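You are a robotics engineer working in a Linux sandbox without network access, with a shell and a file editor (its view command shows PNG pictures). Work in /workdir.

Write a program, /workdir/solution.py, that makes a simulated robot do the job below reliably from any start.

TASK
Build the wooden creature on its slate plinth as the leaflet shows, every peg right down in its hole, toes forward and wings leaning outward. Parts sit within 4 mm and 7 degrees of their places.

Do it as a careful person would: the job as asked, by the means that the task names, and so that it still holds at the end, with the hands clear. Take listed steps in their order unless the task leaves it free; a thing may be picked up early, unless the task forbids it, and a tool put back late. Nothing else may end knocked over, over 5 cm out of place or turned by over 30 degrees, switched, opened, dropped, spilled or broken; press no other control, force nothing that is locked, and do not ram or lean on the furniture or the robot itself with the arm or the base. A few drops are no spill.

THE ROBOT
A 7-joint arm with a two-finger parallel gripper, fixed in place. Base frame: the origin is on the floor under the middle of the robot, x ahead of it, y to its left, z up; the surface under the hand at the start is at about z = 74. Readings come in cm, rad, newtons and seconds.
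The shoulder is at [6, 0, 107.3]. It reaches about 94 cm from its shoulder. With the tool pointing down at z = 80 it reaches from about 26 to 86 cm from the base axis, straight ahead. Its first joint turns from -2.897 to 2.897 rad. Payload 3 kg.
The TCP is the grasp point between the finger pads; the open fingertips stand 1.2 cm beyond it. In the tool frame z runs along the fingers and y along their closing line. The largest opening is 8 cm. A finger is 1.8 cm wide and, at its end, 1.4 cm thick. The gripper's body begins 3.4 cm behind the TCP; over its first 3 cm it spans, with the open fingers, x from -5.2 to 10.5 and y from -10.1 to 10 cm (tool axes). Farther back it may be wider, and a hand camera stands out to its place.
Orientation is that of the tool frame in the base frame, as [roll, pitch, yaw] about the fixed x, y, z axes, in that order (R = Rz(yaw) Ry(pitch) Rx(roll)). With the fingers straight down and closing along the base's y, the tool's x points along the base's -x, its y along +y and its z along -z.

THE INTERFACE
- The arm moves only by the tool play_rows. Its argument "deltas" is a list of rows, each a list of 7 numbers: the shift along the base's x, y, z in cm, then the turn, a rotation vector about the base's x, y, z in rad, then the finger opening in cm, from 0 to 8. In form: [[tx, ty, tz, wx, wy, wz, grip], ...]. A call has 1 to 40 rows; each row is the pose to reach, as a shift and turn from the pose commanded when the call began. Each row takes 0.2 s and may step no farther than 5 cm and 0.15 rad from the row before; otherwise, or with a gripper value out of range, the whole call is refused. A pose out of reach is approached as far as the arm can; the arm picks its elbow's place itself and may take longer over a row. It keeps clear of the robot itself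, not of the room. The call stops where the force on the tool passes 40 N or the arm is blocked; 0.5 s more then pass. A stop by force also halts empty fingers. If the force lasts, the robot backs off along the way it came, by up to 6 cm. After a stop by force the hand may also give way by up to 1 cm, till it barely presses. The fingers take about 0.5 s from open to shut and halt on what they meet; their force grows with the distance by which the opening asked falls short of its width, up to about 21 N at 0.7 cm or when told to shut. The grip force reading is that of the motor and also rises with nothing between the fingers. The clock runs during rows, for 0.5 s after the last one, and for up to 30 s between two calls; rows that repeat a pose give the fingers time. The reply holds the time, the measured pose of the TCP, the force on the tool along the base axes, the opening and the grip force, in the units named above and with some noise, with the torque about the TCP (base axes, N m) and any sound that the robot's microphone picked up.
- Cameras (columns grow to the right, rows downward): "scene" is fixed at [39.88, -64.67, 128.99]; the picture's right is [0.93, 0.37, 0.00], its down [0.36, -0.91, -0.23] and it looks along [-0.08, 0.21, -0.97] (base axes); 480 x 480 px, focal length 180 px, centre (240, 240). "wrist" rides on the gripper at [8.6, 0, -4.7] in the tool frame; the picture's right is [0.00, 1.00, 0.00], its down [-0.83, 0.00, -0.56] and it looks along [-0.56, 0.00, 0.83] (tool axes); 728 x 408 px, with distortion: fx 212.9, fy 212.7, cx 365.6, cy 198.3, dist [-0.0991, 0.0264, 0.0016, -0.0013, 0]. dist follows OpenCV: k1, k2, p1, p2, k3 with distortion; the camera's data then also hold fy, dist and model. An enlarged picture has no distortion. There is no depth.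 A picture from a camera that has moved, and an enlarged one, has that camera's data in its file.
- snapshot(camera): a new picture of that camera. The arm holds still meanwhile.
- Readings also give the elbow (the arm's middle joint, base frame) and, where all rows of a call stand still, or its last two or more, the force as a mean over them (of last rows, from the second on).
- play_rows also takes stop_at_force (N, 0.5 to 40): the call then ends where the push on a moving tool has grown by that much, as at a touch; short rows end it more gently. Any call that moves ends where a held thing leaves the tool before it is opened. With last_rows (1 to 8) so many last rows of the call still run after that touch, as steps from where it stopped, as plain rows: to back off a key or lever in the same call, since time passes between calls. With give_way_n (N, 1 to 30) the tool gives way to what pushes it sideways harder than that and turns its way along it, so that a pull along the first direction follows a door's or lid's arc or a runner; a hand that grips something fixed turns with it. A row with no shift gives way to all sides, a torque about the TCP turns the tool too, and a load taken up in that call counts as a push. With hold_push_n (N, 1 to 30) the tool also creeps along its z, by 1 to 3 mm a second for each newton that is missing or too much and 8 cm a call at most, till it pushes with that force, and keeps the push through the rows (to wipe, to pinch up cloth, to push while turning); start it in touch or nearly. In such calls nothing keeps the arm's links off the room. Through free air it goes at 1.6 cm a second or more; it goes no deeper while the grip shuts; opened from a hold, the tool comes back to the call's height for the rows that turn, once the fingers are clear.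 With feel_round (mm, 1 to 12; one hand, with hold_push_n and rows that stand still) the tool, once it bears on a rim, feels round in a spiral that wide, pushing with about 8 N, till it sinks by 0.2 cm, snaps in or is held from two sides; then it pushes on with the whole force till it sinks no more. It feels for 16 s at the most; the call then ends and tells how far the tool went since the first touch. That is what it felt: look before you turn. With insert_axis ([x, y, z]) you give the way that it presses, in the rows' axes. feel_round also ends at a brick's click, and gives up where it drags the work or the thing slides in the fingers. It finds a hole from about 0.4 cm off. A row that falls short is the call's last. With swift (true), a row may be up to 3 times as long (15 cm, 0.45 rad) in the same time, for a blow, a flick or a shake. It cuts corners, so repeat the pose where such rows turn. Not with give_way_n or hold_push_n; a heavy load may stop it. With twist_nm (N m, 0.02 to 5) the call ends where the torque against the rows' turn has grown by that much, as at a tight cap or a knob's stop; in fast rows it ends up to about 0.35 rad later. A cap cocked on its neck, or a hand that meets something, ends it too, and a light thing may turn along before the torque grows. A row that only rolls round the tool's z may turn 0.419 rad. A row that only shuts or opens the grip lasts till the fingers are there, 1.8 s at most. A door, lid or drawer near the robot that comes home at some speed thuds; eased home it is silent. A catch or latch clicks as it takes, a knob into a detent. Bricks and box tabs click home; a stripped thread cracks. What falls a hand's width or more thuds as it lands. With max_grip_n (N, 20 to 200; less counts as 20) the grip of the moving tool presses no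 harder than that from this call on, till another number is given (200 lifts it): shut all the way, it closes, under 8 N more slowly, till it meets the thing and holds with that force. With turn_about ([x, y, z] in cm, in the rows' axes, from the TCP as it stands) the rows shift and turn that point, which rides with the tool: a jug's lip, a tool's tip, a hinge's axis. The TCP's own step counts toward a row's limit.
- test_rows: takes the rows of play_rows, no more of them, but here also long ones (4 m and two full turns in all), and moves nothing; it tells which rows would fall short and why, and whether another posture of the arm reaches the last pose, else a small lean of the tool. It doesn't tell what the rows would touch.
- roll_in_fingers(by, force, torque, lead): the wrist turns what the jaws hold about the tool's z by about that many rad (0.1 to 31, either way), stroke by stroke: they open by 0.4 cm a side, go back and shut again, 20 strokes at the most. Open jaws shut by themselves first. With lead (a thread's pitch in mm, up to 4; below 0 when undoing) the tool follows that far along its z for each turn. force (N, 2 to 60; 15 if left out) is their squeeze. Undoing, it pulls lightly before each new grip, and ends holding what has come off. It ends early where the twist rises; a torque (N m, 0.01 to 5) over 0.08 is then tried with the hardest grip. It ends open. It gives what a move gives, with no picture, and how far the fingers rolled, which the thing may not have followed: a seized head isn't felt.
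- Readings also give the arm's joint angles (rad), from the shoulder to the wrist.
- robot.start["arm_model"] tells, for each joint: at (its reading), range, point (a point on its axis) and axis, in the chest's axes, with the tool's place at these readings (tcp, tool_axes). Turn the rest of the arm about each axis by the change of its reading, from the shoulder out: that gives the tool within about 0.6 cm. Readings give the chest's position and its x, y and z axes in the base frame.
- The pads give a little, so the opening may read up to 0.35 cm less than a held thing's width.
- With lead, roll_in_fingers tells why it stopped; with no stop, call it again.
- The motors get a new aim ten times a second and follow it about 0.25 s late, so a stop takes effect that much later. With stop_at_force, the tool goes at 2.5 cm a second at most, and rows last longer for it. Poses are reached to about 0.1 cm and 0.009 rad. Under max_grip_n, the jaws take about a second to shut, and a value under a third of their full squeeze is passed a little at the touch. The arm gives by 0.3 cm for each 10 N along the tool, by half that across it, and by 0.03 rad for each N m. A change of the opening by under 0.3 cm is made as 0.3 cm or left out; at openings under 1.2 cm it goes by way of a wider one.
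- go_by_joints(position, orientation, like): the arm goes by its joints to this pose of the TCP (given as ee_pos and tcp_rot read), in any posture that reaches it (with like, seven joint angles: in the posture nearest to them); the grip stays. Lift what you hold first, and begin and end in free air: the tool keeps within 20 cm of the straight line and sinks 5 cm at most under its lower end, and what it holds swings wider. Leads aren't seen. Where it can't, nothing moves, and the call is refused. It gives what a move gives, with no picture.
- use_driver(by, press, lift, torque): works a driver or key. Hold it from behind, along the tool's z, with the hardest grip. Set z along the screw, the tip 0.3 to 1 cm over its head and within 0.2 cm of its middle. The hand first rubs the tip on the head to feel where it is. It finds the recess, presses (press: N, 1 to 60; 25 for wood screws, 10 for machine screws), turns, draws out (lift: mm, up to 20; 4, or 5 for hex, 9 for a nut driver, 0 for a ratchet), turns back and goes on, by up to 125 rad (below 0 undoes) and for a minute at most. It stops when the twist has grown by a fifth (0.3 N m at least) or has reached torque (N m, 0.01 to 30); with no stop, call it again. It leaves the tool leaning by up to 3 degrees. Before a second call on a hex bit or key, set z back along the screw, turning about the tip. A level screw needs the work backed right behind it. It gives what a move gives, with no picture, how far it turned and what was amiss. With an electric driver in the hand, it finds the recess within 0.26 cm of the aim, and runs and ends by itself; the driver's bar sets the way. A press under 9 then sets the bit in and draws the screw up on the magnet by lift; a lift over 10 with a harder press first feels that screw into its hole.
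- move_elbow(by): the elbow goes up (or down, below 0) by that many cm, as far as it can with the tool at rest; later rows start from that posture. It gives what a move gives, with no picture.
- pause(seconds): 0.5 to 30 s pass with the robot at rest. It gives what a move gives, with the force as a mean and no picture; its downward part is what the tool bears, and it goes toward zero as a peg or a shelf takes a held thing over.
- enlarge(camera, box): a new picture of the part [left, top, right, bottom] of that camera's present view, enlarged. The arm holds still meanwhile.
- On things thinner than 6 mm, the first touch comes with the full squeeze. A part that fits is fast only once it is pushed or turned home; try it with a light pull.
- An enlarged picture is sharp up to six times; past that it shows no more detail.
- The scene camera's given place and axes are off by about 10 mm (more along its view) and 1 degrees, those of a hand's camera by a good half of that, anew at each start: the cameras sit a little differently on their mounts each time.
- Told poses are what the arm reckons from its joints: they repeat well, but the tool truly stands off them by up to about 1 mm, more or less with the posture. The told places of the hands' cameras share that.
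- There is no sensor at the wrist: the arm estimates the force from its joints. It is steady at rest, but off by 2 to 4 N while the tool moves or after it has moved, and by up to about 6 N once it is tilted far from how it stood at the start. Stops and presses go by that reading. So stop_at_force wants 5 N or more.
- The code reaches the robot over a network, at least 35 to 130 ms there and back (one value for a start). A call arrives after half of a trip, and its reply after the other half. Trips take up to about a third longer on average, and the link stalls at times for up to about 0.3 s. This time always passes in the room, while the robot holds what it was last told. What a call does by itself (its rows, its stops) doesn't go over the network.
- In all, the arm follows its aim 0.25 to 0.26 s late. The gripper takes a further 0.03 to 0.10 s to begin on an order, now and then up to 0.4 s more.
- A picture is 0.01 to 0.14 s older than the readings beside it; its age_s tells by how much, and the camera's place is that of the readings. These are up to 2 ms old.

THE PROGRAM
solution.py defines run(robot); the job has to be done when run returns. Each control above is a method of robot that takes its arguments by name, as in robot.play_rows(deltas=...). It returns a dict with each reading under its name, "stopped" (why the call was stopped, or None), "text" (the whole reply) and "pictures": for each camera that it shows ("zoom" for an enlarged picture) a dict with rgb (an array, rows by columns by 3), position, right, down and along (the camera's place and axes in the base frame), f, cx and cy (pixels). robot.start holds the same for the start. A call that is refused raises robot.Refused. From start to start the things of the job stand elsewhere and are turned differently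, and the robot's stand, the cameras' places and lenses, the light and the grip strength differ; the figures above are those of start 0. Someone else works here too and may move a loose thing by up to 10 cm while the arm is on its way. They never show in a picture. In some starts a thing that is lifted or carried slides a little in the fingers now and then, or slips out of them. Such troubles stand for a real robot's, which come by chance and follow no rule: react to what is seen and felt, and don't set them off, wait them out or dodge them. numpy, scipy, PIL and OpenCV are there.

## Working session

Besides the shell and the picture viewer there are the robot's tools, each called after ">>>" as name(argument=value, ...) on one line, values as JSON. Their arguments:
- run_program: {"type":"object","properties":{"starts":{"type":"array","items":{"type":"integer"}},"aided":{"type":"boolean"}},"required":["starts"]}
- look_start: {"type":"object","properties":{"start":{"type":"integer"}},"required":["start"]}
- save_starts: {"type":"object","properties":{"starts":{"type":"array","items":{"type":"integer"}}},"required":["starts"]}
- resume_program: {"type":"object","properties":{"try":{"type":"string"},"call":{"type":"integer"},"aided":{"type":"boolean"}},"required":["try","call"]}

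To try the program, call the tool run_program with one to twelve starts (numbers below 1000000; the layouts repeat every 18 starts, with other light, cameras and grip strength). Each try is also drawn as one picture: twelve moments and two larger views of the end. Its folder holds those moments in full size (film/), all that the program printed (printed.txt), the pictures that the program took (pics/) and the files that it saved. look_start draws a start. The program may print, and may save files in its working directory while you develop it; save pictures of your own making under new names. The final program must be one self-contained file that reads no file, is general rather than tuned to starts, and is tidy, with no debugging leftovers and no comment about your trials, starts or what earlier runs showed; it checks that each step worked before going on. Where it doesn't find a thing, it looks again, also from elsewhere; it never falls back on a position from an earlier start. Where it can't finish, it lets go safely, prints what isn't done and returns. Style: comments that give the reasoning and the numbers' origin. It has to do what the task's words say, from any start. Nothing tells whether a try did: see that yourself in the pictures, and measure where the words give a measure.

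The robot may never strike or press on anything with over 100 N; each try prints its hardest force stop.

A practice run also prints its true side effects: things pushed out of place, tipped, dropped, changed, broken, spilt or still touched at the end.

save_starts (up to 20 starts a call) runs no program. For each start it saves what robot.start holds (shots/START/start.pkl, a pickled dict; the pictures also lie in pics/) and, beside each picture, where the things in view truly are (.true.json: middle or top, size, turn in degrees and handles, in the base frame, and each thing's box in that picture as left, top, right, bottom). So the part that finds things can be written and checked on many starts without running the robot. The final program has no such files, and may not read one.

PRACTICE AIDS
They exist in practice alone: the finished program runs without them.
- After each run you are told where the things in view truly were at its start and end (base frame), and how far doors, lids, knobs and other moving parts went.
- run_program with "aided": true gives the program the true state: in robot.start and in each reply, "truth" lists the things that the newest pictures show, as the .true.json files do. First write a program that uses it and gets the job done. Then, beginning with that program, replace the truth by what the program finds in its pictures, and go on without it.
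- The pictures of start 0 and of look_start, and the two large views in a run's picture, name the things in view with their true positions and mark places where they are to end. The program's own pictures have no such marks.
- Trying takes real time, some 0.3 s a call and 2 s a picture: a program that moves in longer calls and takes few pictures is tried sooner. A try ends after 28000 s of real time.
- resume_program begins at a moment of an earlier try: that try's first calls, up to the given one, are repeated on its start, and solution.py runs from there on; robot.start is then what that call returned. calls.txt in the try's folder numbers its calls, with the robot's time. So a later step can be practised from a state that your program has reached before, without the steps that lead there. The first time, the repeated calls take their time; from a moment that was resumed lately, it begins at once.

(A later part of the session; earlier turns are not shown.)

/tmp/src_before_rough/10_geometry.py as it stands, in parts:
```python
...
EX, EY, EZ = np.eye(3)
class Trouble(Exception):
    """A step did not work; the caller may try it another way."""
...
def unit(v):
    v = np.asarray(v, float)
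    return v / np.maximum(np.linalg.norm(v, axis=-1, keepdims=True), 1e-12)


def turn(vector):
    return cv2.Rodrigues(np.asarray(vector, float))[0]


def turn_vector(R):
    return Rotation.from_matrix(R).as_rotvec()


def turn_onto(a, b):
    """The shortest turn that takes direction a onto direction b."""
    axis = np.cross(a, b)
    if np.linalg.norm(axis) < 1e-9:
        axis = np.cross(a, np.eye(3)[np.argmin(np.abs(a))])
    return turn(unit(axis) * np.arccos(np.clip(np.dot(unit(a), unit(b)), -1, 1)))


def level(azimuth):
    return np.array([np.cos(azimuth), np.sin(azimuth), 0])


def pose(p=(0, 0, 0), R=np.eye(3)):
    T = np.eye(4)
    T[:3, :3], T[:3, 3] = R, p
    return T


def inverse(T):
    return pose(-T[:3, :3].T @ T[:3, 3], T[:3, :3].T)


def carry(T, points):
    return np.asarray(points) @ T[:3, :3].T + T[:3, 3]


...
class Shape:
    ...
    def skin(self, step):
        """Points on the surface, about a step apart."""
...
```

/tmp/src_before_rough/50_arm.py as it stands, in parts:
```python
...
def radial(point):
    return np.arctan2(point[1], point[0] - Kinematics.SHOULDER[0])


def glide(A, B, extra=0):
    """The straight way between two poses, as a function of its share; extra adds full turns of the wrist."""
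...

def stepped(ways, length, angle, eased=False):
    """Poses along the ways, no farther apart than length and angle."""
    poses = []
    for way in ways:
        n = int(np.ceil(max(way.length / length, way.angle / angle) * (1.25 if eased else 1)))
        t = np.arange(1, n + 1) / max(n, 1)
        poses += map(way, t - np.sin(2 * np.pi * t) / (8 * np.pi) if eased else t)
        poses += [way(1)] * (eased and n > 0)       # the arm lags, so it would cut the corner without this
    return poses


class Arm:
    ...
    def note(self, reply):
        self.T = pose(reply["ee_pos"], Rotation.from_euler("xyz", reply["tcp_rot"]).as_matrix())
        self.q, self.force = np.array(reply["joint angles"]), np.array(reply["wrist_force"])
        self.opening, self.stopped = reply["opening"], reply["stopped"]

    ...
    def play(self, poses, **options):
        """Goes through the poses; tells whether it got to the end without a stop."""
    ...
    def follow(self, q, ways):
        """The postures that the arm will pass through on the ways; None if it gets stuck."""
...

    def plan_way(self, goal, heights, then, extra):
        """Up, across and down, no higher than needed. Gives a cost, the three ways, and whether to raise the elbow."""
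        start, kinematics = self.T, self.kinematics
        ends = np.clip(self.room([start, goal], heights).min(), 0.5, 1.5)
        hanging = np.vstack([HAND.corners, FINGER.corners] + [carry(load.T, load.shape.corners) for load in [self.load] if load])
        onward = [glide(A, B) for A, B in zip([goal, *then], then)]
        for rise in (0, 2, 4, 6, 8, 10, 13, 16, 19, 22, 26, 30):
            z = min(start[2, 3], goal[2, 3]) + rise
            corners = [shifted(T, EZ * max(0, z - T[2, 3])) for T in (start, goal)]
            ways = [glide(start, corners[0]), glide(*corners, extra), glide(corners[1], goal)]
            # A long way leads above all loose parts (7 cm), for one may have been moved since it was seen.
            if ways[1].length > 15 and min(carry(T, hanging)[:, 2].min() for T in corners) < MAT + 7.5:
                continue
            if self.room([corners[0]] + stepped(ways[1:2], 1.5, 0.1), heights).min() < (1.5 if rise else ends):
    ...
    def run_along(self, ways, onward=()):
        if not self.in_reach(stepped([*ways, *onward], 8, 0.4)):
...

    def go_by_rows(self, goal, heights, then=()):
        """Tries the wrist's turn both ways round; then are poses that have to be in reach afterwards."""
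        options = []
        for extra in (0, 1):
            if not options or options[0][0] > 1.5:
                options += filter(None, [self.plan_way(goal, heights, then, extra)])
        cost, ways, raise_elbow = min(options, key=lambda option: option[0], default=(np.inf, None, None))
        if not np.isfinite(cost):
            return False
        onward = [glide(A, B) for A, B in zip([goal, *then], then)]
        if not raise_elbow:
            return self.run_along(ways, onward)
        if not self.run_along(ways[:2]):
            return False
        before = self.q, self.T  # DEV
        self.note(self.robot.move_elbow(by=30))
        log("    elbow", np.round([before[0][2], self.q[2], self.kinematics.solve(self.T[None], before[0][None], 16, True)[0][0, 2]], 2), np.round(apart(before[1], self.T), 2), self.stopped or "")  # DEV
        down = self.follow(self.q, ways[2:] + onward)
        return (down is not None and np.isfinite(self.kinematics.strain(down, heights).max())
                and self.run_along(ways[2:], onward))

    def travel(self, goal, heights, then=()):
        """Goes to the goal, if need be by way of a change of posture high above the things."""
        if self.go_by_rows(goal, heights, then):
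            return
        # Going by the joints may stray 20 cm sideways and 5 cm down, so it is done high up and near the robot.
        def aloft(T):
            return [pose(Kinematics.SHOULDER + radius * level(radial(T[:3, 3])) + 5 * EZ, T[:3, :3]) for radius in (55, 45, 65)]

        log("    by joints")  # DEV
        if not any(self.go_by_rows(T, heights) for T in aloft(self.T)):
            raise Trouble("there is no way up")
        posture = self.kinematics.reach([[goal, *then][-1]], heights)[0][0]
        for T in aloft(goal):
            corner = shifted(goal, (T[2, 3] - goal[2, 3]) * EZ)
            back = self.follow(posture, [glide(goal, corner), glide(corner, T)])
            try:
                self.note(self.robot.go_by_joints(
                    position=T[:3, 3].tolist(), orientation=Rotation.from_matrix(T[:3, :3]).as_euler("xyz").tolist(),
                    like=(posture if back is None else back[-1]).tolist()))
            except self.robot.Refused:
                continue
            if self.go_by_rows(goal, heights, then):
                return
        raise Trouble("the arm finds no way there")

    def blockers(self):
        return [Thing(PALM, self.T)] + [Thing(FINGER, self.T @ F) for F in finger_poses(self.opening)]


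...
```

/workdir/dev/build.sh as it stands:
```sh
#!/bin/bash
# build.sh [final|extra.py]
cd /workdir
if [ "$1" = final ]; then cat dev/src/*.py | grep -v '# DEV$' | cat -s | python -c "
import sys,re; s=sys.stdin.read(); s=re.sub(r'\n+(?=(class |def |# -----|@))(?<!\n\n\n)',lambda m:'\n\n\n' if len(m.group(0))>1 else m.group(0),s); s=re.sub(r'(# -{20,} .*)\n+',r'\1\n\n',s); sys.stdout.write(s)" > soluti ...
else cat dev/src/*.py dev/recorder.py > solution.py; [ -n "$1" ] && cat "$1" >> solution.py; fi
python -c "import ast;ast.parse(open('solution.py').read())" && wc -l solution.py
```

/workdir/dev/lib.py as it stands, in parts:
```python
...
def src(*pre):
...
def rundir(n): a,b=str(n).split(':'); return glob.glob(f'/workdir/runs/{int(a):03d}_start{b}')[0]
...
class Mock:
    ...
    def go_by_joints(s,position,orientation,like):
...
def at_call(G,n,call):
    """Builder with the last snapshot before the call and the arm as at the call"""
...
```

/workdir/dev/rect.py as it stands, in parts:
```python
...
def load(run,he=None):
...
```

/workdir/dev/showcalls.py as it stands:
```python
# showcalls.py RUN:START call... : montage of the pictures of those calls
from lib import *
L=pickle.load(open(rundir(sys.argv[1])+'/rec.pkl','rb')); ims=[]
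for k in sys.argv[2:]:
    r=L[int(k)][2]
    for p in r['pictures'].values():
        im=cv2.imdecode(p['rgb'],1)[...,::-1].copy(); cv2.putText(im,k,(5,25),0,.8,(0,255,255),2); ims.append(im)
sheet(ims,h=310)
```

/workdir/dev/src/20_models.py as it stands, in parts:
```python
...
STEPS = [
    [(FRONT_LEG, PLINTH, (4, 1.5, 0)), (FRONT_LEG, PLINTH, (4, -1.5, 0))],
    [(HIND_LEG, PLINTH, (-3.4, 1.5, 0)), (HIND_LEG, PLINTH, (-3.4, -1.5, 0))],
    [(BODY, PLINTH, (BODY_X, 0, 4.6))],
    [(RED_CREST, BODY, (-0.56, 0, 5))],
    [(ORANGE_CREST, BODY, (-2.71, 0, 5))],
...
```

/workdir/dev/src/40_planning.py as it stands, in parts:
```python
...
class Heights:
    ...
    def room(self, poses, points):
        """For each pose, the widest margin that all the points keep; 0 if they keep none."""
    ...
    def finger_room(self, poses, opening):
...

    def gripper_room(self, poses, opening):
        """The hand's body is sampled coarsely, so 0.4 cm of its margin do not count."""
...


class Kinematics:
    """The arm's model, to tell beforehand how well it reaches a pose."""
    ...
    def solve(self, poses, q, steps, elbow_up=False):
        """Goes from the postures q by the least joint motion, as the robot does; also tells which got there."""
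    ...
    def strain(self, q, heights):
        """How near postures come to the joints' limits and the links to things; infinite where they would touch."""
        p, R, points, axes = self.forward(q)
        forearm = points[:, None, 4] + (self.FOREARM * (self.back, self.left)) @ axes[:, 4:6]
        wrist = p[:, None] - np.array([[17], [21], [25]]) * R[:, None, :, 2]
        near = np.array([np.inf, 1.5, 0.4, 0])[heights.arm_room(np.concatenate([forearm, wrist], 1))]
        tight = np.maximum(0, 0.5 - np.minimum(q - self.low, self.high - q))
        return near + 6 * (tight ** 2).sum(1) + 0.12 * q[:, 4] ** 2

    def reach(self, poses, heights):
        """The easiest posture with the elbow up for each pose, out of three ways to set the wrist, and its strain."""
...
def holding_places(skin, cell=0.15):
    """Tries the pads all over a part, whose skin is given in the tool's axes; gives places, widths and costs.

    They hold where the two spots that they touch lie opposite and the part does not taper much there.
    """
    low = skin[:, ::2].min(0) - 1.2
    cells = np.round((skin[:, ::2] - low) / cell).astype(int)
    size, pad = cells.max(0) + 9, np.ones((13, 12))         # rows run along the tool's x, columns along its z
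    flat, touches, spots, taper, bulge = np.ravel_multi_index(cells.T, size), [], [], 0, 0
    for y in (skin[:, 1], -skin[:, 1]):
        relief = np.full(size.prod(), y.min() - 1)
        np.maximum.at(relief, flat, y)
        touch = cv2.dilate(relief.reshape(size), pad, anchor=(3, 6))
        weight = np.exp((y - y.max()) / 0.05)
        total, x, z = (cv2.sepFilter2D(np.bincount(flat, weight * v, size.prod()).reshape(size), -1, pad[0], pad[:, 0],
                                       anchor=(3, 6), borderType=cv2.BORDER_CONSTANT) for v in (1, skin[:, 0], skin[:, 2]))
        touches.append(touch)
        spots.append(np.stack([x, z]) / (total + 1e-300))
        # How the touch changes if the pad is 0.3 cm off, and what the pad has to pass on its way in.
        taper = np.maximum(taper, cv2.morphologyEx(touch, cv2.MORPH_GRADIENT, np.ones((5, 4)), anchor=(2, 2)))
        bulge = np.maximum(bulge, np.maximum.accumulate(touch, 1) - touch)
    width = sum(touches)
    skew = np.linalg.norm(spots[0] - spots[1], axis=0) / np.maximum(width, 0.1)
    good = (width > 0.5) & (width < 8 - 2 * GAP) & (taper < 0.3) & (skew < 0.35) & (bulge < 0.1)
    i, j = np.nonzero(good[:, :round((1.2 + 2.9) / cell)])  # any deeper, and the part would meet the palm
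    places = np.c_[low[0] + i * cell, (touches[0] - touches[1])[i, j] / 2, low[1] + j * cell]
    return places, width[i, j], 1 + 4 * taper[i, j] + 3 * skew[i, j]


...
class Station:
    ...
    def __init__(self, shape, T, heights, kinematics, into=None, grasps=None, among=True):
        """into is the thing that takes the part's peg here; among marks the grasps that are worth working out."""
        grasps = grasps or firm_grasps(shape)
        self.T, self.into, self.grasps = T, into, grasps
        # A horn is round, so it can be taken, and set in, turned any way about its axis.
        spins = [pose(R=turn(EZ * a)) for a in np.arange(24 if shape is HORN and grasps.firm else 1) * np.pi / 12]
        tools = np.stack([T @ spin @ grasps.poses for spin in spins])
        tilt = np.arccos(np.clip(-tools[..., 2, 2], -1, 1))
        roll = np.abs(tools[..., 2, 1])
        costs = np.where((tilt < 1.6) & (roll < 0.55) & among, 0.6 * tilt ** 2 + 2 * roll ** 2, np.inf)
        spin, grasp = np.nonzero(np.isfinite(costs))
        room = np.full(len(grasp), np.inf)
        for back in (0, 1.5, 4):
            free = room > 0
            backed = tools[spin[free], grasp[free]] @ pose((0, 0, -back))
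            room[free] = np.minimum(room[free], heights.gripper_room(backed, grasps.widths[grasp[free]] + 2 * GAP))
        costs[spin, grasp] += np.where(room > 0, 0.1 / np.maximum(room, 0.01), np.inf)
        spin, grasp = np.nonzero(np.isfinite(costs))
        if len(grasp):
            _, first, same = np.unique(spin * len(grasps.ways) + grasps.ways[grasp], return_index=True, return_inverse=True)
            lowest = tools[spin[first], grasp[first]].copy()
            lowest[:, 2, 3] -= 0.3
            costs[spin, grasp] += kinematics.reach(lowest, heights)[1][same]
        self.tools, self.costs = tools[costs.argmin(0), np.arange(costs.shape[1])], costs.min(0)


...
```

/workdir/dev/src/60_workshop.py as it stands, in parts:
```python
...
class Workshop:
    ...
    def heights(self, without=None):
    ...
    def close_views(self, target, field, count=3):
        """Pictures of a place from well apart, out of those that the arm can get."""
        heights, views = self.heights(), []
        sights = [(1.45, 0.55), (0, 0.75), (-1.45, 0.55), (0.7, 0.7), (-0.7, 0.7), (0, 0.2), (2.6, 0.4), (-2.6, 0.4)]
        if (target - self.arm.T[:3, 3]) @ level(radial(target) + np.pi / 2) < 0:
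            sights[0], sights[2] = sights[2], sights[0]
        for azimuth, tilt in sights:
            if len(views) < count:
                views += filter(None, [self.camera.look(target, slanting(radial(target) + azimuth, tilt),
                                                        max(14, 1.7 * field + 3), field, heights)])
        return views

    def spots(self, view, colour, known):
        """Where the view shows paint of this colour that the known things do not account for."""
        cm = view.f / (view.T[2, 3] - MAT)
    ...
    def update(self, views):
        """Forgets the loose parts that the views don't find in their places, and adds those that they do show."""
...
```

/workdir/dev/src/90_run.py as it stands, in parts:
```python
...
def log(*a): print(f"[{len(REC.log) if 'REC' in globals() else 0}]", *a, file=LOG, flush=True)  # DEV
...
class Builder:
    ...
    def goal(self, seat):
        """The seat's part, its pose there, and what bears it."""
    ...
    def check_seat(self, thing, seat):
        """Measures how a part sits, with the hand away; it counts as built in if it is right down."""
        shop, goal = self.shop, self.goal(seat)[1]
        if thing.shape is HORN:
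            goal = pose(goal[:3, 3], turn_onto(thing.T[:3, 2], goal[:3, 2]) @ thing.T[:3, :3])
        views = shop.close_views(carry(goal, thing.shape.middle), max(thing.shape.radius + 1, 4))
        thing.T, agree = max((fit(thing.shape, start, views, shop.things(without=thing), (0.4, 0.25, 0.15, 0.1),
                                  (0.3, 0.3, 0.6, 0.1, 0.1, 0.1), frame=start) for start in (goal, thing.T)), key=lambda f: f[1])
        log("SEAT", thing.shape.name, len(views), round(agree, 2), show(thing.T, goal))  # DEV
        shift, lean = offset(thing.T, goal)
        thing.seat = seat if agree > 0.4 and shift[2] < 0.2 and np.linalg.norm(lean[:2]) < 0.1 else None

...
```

```bash
cd /workdir/dev; python - <<'EOF'
import re
def sub(f,a,b,n=1):
    s=open('src/'+f).read(); assert s.count(a)>=1,(f,a); open('src/'+f,'w').write(s.replace(a,b) if n==0 else s.replace(a,b,n))
# rough grasp bug
sub('40_planning.py',"    low = skin[:, ::2].min(0) - 1.2\n","    low = skin[:, ::2].min(0) - 1.65         # here the pads are well off the part\n")
sub('40_planning.py',"good[:, :round((1.2 + 2.9) / cell)])  # any","good[:, :round((1.65 + 2.9) / cell)])     # any")
sub('40_planning.py',"cells.max(0) + 9,","cells.max(0) + 11,")
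# stretch
sub('40_planning.py',"        return near + 6 * (tight ** 2).sum(1) + 0.12 * q[:, 4] ** 2\n",
"        stretched = np.maximum(0, 1.15 - q[:, 3])           # from here on, less than 4 cm of reach are left\n        return near + 6 * (tight ** 2).sum(1) + 3 * stretched ** 2 + 0.12 * q[:, 4] ** 2\n")
sub('40_planning.py',"""            costs[spin, grasp] += kinematics.reach(lowest, heights)[1][same]
""","""            q, strain = kinematics.reach(lowest, heights)
            # The hand has to get there and away again, with the part and without it.
            away = lowest @ pose((0, 0, -3))
            away[:, 2, 3] += 2
            q, there = kinematics.solve(away, q, 6)
            costs[spin, grasp] += ((strain + np.where(there, kinematics.strain(q, heights), np.inf)) / 2)[same]
""")
s=open('src/50_arm.py').read()
a=s.index("    def travel(self"); b=s.index("    def blockers")
s=s[:a]+'''    def way_out(self, T, q, heights):
        """Small steps from a cramped or far-flung pose to one high above the things, with the fingers down.

        Of all ways to go on, the ten most promising are kept. Gives the poses, and the posture at their end.
        """
        def steps(T):
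            inward, upright = -level(radial(T[:3, 3])), turn_vector(turn_onto(T[:3, 2], -EZ))
            aside, upright = np.cross(EZ, inward), turn(upright * 0.12 / max(np.linalg.norm(upright), 0.12))
            return [pose(T[:3, 3] + 2 * unit(way), R @ T[:3, :3]) for R in (np.eye(3), upright)
                    for way in (0 * EZ, EZ, -T[:3, 2], inward, inward + EZ, aside, -aside)][1:]

        paths, postures, rooms, seen = [[T]], q[None], self.room([T], heights), set()
        for _ in range(60):
            poses = np.array([step for path in paths for step in steps(path[-1])])
            parent = np.arange(len(poses)) * len(paths) // len(poses)
            postures, there = self.kinematics.solve(poses, postures[parent], 6)
            rooms, before = self.room(poses, heights), rooms[parent]
            left = (np.maximum(110 - poses[:, 2, 3], 0) + 10 * np.maximum(np.arccos(np.clip(-poses[:, 2, 2], -1, 1)) - 0.6, 0)
                    + np.maximum(np.linalg.norm(poses[:, :2, 3] - Kinematics.SHOULDER[:2], axis=1) - 60, 0))
            costs = left + 2 * self.kinematics.strain(postures, heights) + 4 * np.maximum(1.5 - rooms, 0)
            kept = []
            for k in np.argsort(costs):
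                place = tuple(np.round(poses[k, :3, 2:] * (15, 1)).ravel())
                if there[k] and costs[k] < np.inf and rooms[k] >= min(before[k], 0.5) and place not in seen and len(kept) < 10:
                    kept.append(k)
                    seen.add(place)
            if not kept:
                break
            paths, postures, rooms = [paths[parent[k]] + [poses[k]] for k in kept], postures[kept], rooms[kept]
            if left[kept[0]] == 0:
                return paths[0], postures[0]
        raise Trouble("the arm finds no way")

    def go_up(self, heights):
        if not self.play(self.way_out(self.T, self.q, heights)[0]):
            raise Trouble(f"the arm was stopped on its way up ({self.stopped})")

    def travel(self, goal, heights, then=()):
        """Goes to the goal, if need be by way of a place high above the things and a change of posture there."""
        if self.go_by_rows(goal, heights, then):
            return
        log("    by way out")  # DEV
        way, posture = self.way_out(goal, self.kinematics.reach([goal], heights)[0][0], heights)
        self.go_up(heights)
        if self.go_by_rows(goal, heights, then):
            return
        aloft, *way = way[::-1]
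        if not self.go_by_rows(aloft, heights, [*way, *then]):
            log("    by joints")  # DEV
            try:        # this may stray 20 cm sideways and 5 cm down
                self.note(self.robot.go_by_joints(position=aloft[:3, 3].tolist(), like=posture.tolist(),
                                                  orientation=Rotation.from_matrix(aloft[:3, :3]).as_euler("xyz").tolist()))
            except self.robot.Refused as refusal:
                raise Trouble("the arm can't change its posture") from refusal
            if not self.passable(chain([aloft, *way, *then]), heights):
                raise Trouble("the arm finds no way there")
        if not self.play(way):
            raise Trouble(f"the arm was stopped on its way ({self.stopped})")

'''+s[b:]
s=s.replace("onward = [glide(A, B) for A, B in zip([goal, *then], then)]","onward = chain([goal, *then])")
s=s.replace('''def stepped(ways''','''def chain(poses):
    return [glide(A, B) for A, B in zip(poses, poses[1:])]


def stepped(ways''')
s=s.replace('''        down = self.follow(self.q, ways[2:] + onward)
        return (down is not None and np.isfinite(self.kinematics.strain(down, heights).max())
                and self.run_along(ways[2:], onward))
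''','''        return self.passable(ways[2:] + onward, heights) and self.run_along(ways[2:], onward)
''')
s=s.replace('''    def plan_way(self''','''    def passable(self, ways, heights):
        postures = self.follow(self.q, ways)
        return postures is not None and np.isfinite(self.kinematics.strain(postures, heights).max())

    def plan_way(self''')
open('src/50_arm.py','w').write(s)
EOF
cat > e1.py <<'EOF'
from lib import *
import time
G=src(); globals().update(G)
for n,call,name in (('17:3',511,'neck'),('17:0',612,'left wing'),('17:0',670,'right wing')):
    b=at_call(G,n,call); w=b.shop; arm=w.arm
    t=next(p for p in w.parts if p.shape.name==name); seat=next(s for st in STEPS for s in st if s[0] is t.shape); t.T=b.goal(seat)[1]
    H=w.heights(); t0=time.time(); P,q=arm.way_out(arm.T,arm.q,H); print(n,len(P),q,time.time()-t0)
    for p,r in zip(P,arm.room(P,H)): print(p[:3,3].round(1),p[:3,2].round(2),r)
EOF
OMP_NUM_THREADS=1 python e1.py
```

```text
17:3 10 [ 0.327  0.054 -0.107  1.905  0.03   1.281  0.213] 0.1637122631072998
[61.3 12.9 92.6] [-0.92  0.01 -0.38] 0.9
[61.3 12.9 94.6] [-0.87  0.01 -0.49] 1.5
[61.3 12.9 96.6] [-0.81  0.01 -0.59] 1.8000000000000003
[61.3 12.9 98.6] [-0.73  0.01 -0.68] 1.8000000000000003
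[ 61.3  12.9 100.6] [-0.64  0.01 -0.76] 1.8000000000000003
[ 61.3  12.9 102.6] [-0.55  0.   -0.84] 1.8000000000000003
[ 61.3  12.9 104.6] [-0.44  0.   -0.9 ] 1.8000000000000003
[ 61.3  12.9 106.6] [-0.33  0.   -0.94] 1.8000000000000003
[ 61.3  12.9 108.6] [-0.22  0.   -0.98] 1.8000000000000003
[ 59.9  12.5 110.1] [-0.1  0.  -1. ] 1.8000000000000003
17:0 11 [-1.091  0.477  0.359  1.318 -0.113  1.965 -3.21 ] 0.15851187705993652
[ 42.8 -39.7  91. ] [-0.66  0.71 -0.26] 0.5
[ 42.8 -39.7  93. ] [-0.63  0.68 -0.37] 0.9
[ 42.8 -39.7  95. ] [-0.6   0.64 -0.48] 1.5
[ 42.8 -39.7  97. ] [-0.55  0.6  -0.58] 1.8000000000000003
[ 42.8 -39.7  99. ] [-0.5   0.54 -0.67] 1.8000000000000003
[ 42.8 -39.7 101. ] [-0.44  0.48 -0.76] 1.8000000000000003
[ 42.8 -39.7 103. ] [-0.38  0.41 -0.83] 1.8000000000000003
[ 42.8 -39.7 105. ] [-0.38  0.41 -0.83] 1.8000000000000003
[ 42.8 -39.7 107. ] [-0.38  0.41 -0.83] 1.8000000000000003
[ 43.5 -40.5 108.7] [-0.38  0.41 -0.83] 1.8000000000000003
[ 44.3 -41.3 110.3] [-0.38  0.41 -0.83] 1.8000000000000003
17:0 12 [-0.906  0.089  0.118  1.845 -0.011  1.208 -3.242] 0.17068696022033691
[ 46.7 -44.1  92. ] [-0.47  0.67 -0.57] 0.0
[ 46.7 -44.1  94. ] [-0.43  0.61 -0.67] 0.0
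[ 46.7 -44.1  96. ] [-0.38  0.54 -0.75] 0.5
[ 45.7 -43.1  97.4] [-0.33  0.46 -0.82] 0.9
[ 45.7 -43.1  99.4] [-0.27  0.38 -0.89] 1.8000000000000003
[ 45.7 -43.1 101.4] [-0.2   0.29 -0.93] 1.8000000000000003
[ 45.7 -43.1 103.4] [-0.14  0.2  -0.97] 1.8000000000000003
[ 45.7 -43.1 105.4] [-0.07  0.1  -0.99] 1.8000000000000003
[ 45.7 -43.1 107.4] [-0.  0. -1.] 1.8000000000000003
[ 45.7 -43.1 109.4] [-0.  0. -1.] 1.8000000000000003
[ 45.7 -43.1 111.4] [-0.  0. -1.] 1.8000000000000003
[ 47.2 -41.7 111.4] [-0.  0. -1.] 1.8000000000000003
```

```bash
cd /workdir/dev; python calls.py 17:0 664 671 | cut -c1-180; cat > e1.py <<'EOF'
from lib import *
import time
G=src(); globals().update(G)
for n,call,name in (('17:0',669,'right wing'),):
    b=at_call(G,n,call); w=b.shop; arm=w.arm
    t=next(p for p in w.parts if p.shape.name==name); seat=next(s for st in STEPS for s in st if s[0] is t.shape); t.T=b.goal(seat)[1]
    way=[arm.T@pose((0,0,-k)) for k in range(12)]
    print(arm.T.round(2)); print(carry(inverse(t.T),arm.T[:3,3]), t.T[:3,:3].T@arm.T[:3,:3])
    print(w.heights().gripper_room(way,5.88)); print(w.heights(without=t).gripper_room(way,5.88))
    print(w.heights().finger_room(np.array(way),5.88))
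EOF
OMP_NUM_THREADS=1 python e1.py; python showcalls.py 17:0 656 661 664 668 604 610
```

```text
664 enlarge
665 2 {'stop_at_force': 10} [ 0.07 -0.05 -0.52] [-0.003 -0.     0.005] err [ 0.06  0.   -0.01] [ 0.003  0.    -0.005] F [-1.9, -0.4, 3.9] op 4.16 
666 1  [-0.05 -0.01  0.  ] [0. 0. 0.] err [-0.02 -0.02  0.03] [0. 0. 0.] F [-2.2, 0.2, 4.6] op 4.16 
667 22 {'stop_at_force': 10} [-0.01  0.01 -2.17] [0. 0. 0.] err [-0.01 -0.01  0.08] [ 0.002  0.001 -0.002] F [-0.3, 1.1, 6.8] op 4.16 
668 enlarge
669 2  [0. 0. 0.] [0. 0. 0.] err [ 0.02 -0.01 -0.09] [0. 0. 0.] F [-0.6, 0.4, 4.3] op 5.88 
670 10 {'stop_at_force': 10} [ 1.89 -2.69  2.28] [0. 0. 0.] err [-0.61  0.92 -0.73] [-0.001 -0.001 -0.001] F [-1.3, 0.0, 1.6] op 5.88 
671 test_rows
[[  0.54  -0.7   -0.47  45.39]
 [ -0.29  -0.68   0.67 -42.37]
 [ -0.79  -0.22  -0.57  90.48]
 [  0.     0.     0.     1.  ]]
[-1.156 -1.92   3.772] [[ 0.175 -0.975  0.137]
 [-0.591  0.007  0.806]
 [-0.787 -0.222 -0.575]]
[0.   0.   0.   0.25 0.9  1.5  1.8  1.8  1.8  1.8  1.8  1.8 ]
[1.5 1.8 1.8 1.8 1.8 1.8 1.8 1.8 1.8 1.8 1.8 1.8]
[0.   0.   0.   0.25 0.9  1.5  2.2  2.2  2.2  2.2  2.2  2.2 ]
```

View /workdir/dev/t.png

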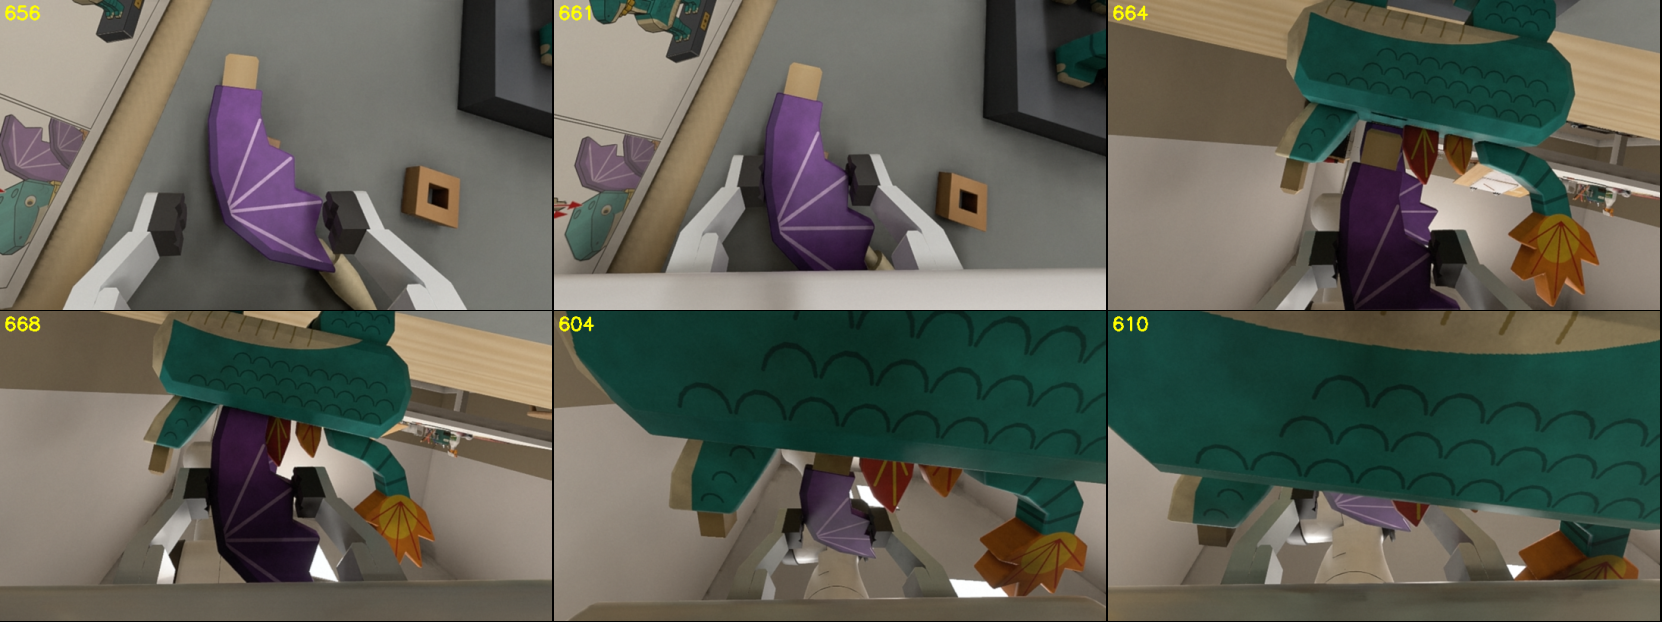

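```bash
cd /workdir/dev; cat > ed.py <<'EOF'
def sub(f,a,b,n=1):
    import glob
    f=glob.glob(f'/workdir/dev/src/{f}*')[0]
    s=open(f).read(); assert s.count(a)>=1,(f,a); assert n!=1 or s.count(a)==1,('many',f,a); open(f,'w').write(s.replace(a,b))
def cut(f,a,b,new):
    """replaces from the start of a up to the start of b"""
    import glob
    f=glob.glob(f'/workdir/dev/src/{f}*')[0]
    s=open(f).read(); assert s.count(a)==1,(f,a,s.count(a)); i=s.index(a); j=s.index(b,i+1) if b else len(s); open(f,'w').write(s[:i]+new+s[j:])
EOF
python - <<'EOF'
from ed import *
sub('40',"away = lowest @ pose((0, 0, -3))","away = lowest @ pose((0, 0, -4))")
cut('50',"        def steps(T):","            postures, there = self.kinematics.solve(poses, postures[parent], 6)",
'''        def steps(T, room):
            inward, upright = -level(radial(T[:3, 3])), turn_vector(turn_onto(T[:3, 2], -EZ))
            aside, upright = np.cross(EZ, inward), turn(upright * 0.12 / max(np.linalg.norm(upright), 0.12))
            # While the fingers are still among things, there is but one safe way.
            ways = (EZ, -T[:3, 2], inward, inward + EZ, aside, -aside, 0 * EZ) if room else [EZ if self.load else -T[:3, 2]]
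            return [pose(T[:3, 3] + 2 * unit(way), R @ T[:3, :3]) for R in (np.eye(3), upright) for way in ways]

        paths, postures, rooms, seen = [[T]], q[None], self.room([T], heights), set()
        for _ in range(60):
            parent, poses = map(np.array, zip(*[(k, step) for k, path in enumerate(paths) for step in steps(path[-1], rooms[k])]))
''')
sub('90','''        views = shop.close_views(carry(goal, thing.shape.middle), max(thing.shape.radius + 1, 4))
''','''        views = shop.close_views(carry(goal, thing.shape.middle), max(thing.shape.radius + 1, 4))
''')
sub('60','''                                                        max(14, 1.7 * field + 3), field, heights)])
        return views
''','''                                                        max(14, 1.7 * field + 3), field, heights)])
        if not views:
            raise Trouble("the camera can't get near enough")
        return views
''')
EOF
OMP_NUM_THREADS=1 python e1.py >/dev/null; python - <<'EOF'
import sys; sys.path.insert(0,'/workdir/dev')
from lib import *
print(sorted(pickle.load(open(rundir('17:0')+'/states.pkl','rb'))))
print(sorted(pickle.load(open(rundir('17:3')+'/states.pkl','rb'))))
EOF
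export OMP_NUM_THREADS=1; (python rt2.py 0 2 3 4 5 6 7 8 > /tmp/rt_a.txt 2>&1 &) ; (python rt2.py 9 12 13 14 15 16 17 1 > /tmp/rt_b.txt 2>&1 &) ; ./build.sh
```

```text
[30, 53, 131, 202, 252, 297, 341, 390, 439, 484, 572, 612, 670, 754, 828, 976, 1124, 1280]
[28, 50, 170, 214, 259, 306, 348, 386, 424, 473, 511]
2181 solution.py
```

>>> run_program(starts=[3,4,0,13])

```text
start 3: the program ran to its end; ended at 1341 s after 1059 calls; force stops 0; side effects: none; picture: runs/018_start3/film.png
truly, at the start (base frame, cm): slim front leg middle [67.7, -4.1, 75.3], turned 49.0 degrees; slim front leg middle [70.9, 30.9, 75.3], turned 29.0 degrees; big hind leg middle [74.8, 9.9, 78.0], turned -25.0 degrees; big hind leg middle [80.1, -15.8, 78.0], turned -43.0 degrees; creature body middle [56.0, -13.6, 77.1], turned -90.0 degrees; creature neck middle [70.7, 23.5, 75.8], turned -2.0 degrees; plumed tail middle [75.0, -8.8, 79.7], turned -90.0 degrees; red crest middle [65.0, -25.1, 77.1], turned -90.0 degrees; orange crest middle [56.0, -25.6, 76.6], turned -90.0 degrees; left wing middle [76.0, -2.6, 74.9], turned -138.0 degrees; right wing middle [64.1, 34.8, 75.7], turned 0.0 degrees; yellow ruff middle [56.0, 32.5, 75.9], turned -90.0 degrees; creature head middle [44.1, 33.5, 75.7], turned -77.0 degrees; cream horn middle [60.8, 27.7, 75.3], turned -61.0 degrees; cream horn middle [74.0, 47.3, 74.7], turned -58.0 degrees; slate plinth middle [58.5, 7.0, 75.9], turned -90.0 degrees
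truly, at the end (base frame, cm): slim front leg middle [57.0, 11.1, 79.4], turned -90.0 degrees; big hind leg middle [57.0, 3.5, 79.4], turned -90.0 degrees; creature body middle [58.5, 7.0, 84.3], turned -89.0 degrees; creature neck middle [58.4, 12.0, 88.5], turned -89.0 degrees; plumed tail middle [58.5, -0.7, 90.0], turned -89.0 degrees; red crest middle [58.5, 6.2, 87.5], turned -90.0 degrees; orange crest middle [58.5, 4.1, 87.0], turned -89.0 degrees; left wing middle [55.7, 6.2, 89.8], turned -89.0 degrees; right wing middle [61.3, 6.4, 89.8], turned -89.0 degrees; yellow ruff middle [58.4, 12.9, 90.4], turned -89.0 degrees; creature head middle [58.4, 14.3, 92.4], turned -89.0 degrees; cream horn middle [59.5, 12.6, 95.3], turned -17.0 degrees; cream horn middle [57.4, 12.5, 95.3], turned 161.0 degrees; slate plinth middle [58.5, 7.0, 75.9], turned -90.0 degrees; model parts board middle [66.0, 7.0, 75.2], turned -90.0 degrees; creature leaflet middle [93.5, 12.0, 87.3], turned -90.0 degrees
left [] ['the front leg is no longer where it was']
wall 1494 cpu 215

start 4: the program ran to its end; ended at 1496 s after 1017 calls; force stops 0; side effects: none; picture: runs/018_start4/film.png
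truly, at the start (base frame, cm): slim front leg middle [70.9, -1.2, 75.3], turned -178.0 degrees; slim front leg middle [76.7, 10.9, 75.3], turned 24.0 degrees; big hind leg middle [80.7, -22.6, 78.0], turned 83.0 degrees; big hind leg middle [78.1, -0.8, 78.0], turned 79.0 degrees; creature body middle [56.0, -28.5, 77.1], turned -90.0 degrees; creature neck middle [67.4, 26.4, 75.8], turned 68.0 degrees; plumed tail middle [75.0, -23.8, 79.7], turned -90.0 degrees; red crest middle [65.0, -40.1, 77.1], turned -90.0 degrees; orange crest middle [56.0, -40.6, 76.6], turned -90.0 degrees; left wing middle [82.4, -31.6, 74.7], turned 179.0 degrees; right wing middle [80.6, 21.9, 75.1], turned -4.0 degrees; yellow ruff middle [56.0, 17.5, 75.9], turned -90.0 degrees; creature head middle [55.0, 9.5, 76.3], turned -169.0 degrees; cream horn middle [51.7, 24.8, 75.3], turned -55.0 degrees; cream horn middle [71.6, 15.9, 75.3], turned -176.0 degrees; slate plinth middle [58.5, -8.0, 75.9], turned -90.0 degrees
truly, at the end (base frame, cm): slim front leg middle [56.9, -3.9, 79.4], turned -90.0 degrees; big hind leg middle [56.9, -11.5, 79.4], turned -90.0 degrees; creature body middle [58.4, -8.1, 84.3], turned -90.0 degrees; creature neck middle [58.4, -3.0, 88.5], turned -90.0 degrees; plumed tail middle [58.5, -15.8, 90.0], turned -90.0 degrees; red crest middle [58.4, -8.8, 87.5], turned -90.0 degrees; orange crest middle [58.5, -10.9, 87.0], turned -90.0 degrees; left wing middle [55.6, -8.8, 89.8], turned -90.0 degrees; right wing middle [61.3, -8.8, 89.8], turned -90.0 degrees; yellow ruff middle [58.4, -2.1, 90.4], turned -90.0 degrees; creature head middle [58.4, -0.6, 92.4], turned -90.0 degrees; cream horn middle [57.3, -2.3, 95.3], turned -51.0 degrees;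 cream horn middle [59.5, -2.3, 95.3], turned -137.0 degrees; slate plinth middle [58.4, -8.0, 75.9], turned -90.0 degrees; model parts board middle [65.9, -8.0, 75.2], turned -90.0 degrees; creature leaflet middle [93.5, -3.0, 87.3], turned -90.0 degrees
left [] ['the fingers did not close on the left wing as they should', 'the left wing is not where it was']
wall 1618 cpu 231

start 0: the program ran to its end; ended at 1357 s after 978 calls; force stops 0; side effects: none; picture: runs/018_start0/film.png
truly, at the start (base frame, cm): slim front leg middle [61.7, -46.9, 75.3], turned 62.0 degrees; slim front leg middle [72.5, -28.6, 75.3], turned -36.0 degrees; big hind leg middle [44.8, -51.7, 78.0], turned -11.0 degrees; big hind leg middle [53.5, -51.5, 78.0], turned -81.0 degrees; creature body middle [26.5, -52.7, 77.1], turned -135.0 degrees; creature neck middle [73.5, -20.5, 75.8], turned 63.0 degrees; plumed tail middle [43.2, -62.8, 79.7], turned -135.0 degrees; red crest middle [24.7, -67.2, 77.1], turned -135.0 degrees; orange crest middle [18.0, -61.2, 76.6], turned -135.0 degrees; left wing middle [28.5, -69.9, 74.9], turned 63.0 degrees; right wing middle [82.0, -24.4, 75.1], turned 143.0 degrees; yellow ruff middle [59.0, -20.2, 75.9], turned -135.0 degrees; creature head middle [35.6, -12.4, 75.7], turned -110.0 degrees; cream horn middle [41.0, -25.5, 74.7], turned -20.0 degrees; cream horn middle [64.1, -33.2, 75.3], turned -168.0 degrees; slate plinth middle [42.8, -40.0, 75.9], turned -135.0 degrees
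truly, at the end (base frame, cm): big hind leg middle [41.4, -43.4, 79.4], turned -135.0 degrees; creature body middle [42.8, -39.9, 84.3], turned -135.0 degrees; creature neck middle [46.3, -36.4, 88.5], turned -135.0 degrees; plumed tail middle [37.4, -45.4, 90.0], turned -135.0 degrees; red crest middle [42.2, -40.5, 87.5], turned -135.0 degrees; orange crest middle [40.8, -42.0, 87.0], turned -134.0 degrees; left wing middle [40.3, -38.4, 89.8], turned -135.0 degrees; right wing middle [44.2, -42.5, 89.8], turned -135.0 degrees; yellow ruff middle [47.1, -35.7, 90.4], turned -135.0 degrees; creature head middle [48.1, -34.6, 92.4], turned -135.0 degrees; cream horn middle [46.1, -35.1, 95.3], turned -59.0 degrees; cream horn middle [47.6, -36.6, 95.3], turned -180.0 degrees; slate plinth middle [42.8, -40.0, 75.9], turned -135.0 degrees; model parts board middle [48.1, -45.3, 75.2], turned -135.0 degrees; creature leaflet middle [71.0, -61.1, 87.3], turned -135.0 degrees
left [] []
wall 1456 cpu 214

start 13: the program ran to its end; ended at 972 s after 686 calls; force stops 0; side effects: none; picture: runs/018_start13/film.png
truly, at the start (base frame, cm): slim front leg middle [68.7, 8.6, 75.3], turned -111.0 degrees; slim front leg middle [67.0, 21.8, 75.3], turned -28.0 degrees; big hind leg middle [67.1, -6.6, 78.0], turned 63.0 degrees; big hind leg middle [73.3, -2.8, 78.0], turned -144.0 degrees; creature body middle [56.0, -18.6, 77.1], turned -90.0 degrees; creature neck middle [79.7, 18.1, 75.8], turned -135.0 degrees; plumed tail middle [75.0, -13.8, 79.7], turned -90.0 degrees; red crest middle [65.0, -30.1, 77.1], turned -90.0 degrees; left wing middle [71.3, -24.5, 75.7], turned -170.0 degrees; right wing middle [78.9, 27.9, 75.1],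 turned -80.0 degrees; yellow ruff middle [56.0, 27.5, 75.9], turned -90.0 degrees; creature head middle [47.6, 34.3, 75.7], turned -176.0 degrees; cream horn middle [56.1, 39.7, 75.3], turned 91.0 degrees; slate plinth middle [58.5, 2.0, 75.9], turned -90.0 degrees
truly, at the end (base frame, cm): slim front leg middle [57.0, 6.1, 79.4], turned -90.0 degrees; slim front leg middle [60.0, 6.1, 79.4], turned -90.0 degrees; big hind leg middle [60.0, -1.4, 79.4], turned -90.0 degrees; big hind leg middle [57.0, -1.4, 79.4], turned -89.0 degrees; creature body middle [58.5, 2.0, 84.3], turned -90.0 degrees; creature neck middle [58.5, 6.9, 88.5], turned -91.0 degrees; plumed tail middle [58.5, -5.7, 90.0], turned -90.0 degrees; red crest middle [58.5, 1.3, 87.5], turned -90.0 degrees; orange crest middle [58.5, -0.8, 87.0], turned -90.0 degrees; left wing middle [55.7, 1.4, 89.8], turned -90.0 degrees; right wing middle [83.3, 29.8, 74.8], turned -42.0 degrees; yellow ruff middle [56.0, 27.5, 75.9], turned -90.0 degrees; creature head middle [47.6, 34.3, 75.7], turned -176.0 degrees; cream horn middle [78.1, 38.2, 75.3], turned -58.0 degrees; creature leaflet middle [93.6, 7.0, 87.3], turned -90.0 degrees; model parts board middle [66.0, 2.0, 75.2], turned -90.0 degrees
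left ['right wing', 'ruff', 'head', 'horn', 'horn'] ['the fingers did not close on the right wing as they should', 'the fingers did not close on the right wing as they should', 'the fingers did not close on the right wing as they should', 'there is no way to take the right wing to its seat', 'there is no way to take the right wing to its seat', 'there is no way to take the right wing to its seat']
wall 1133 cpu 214
```

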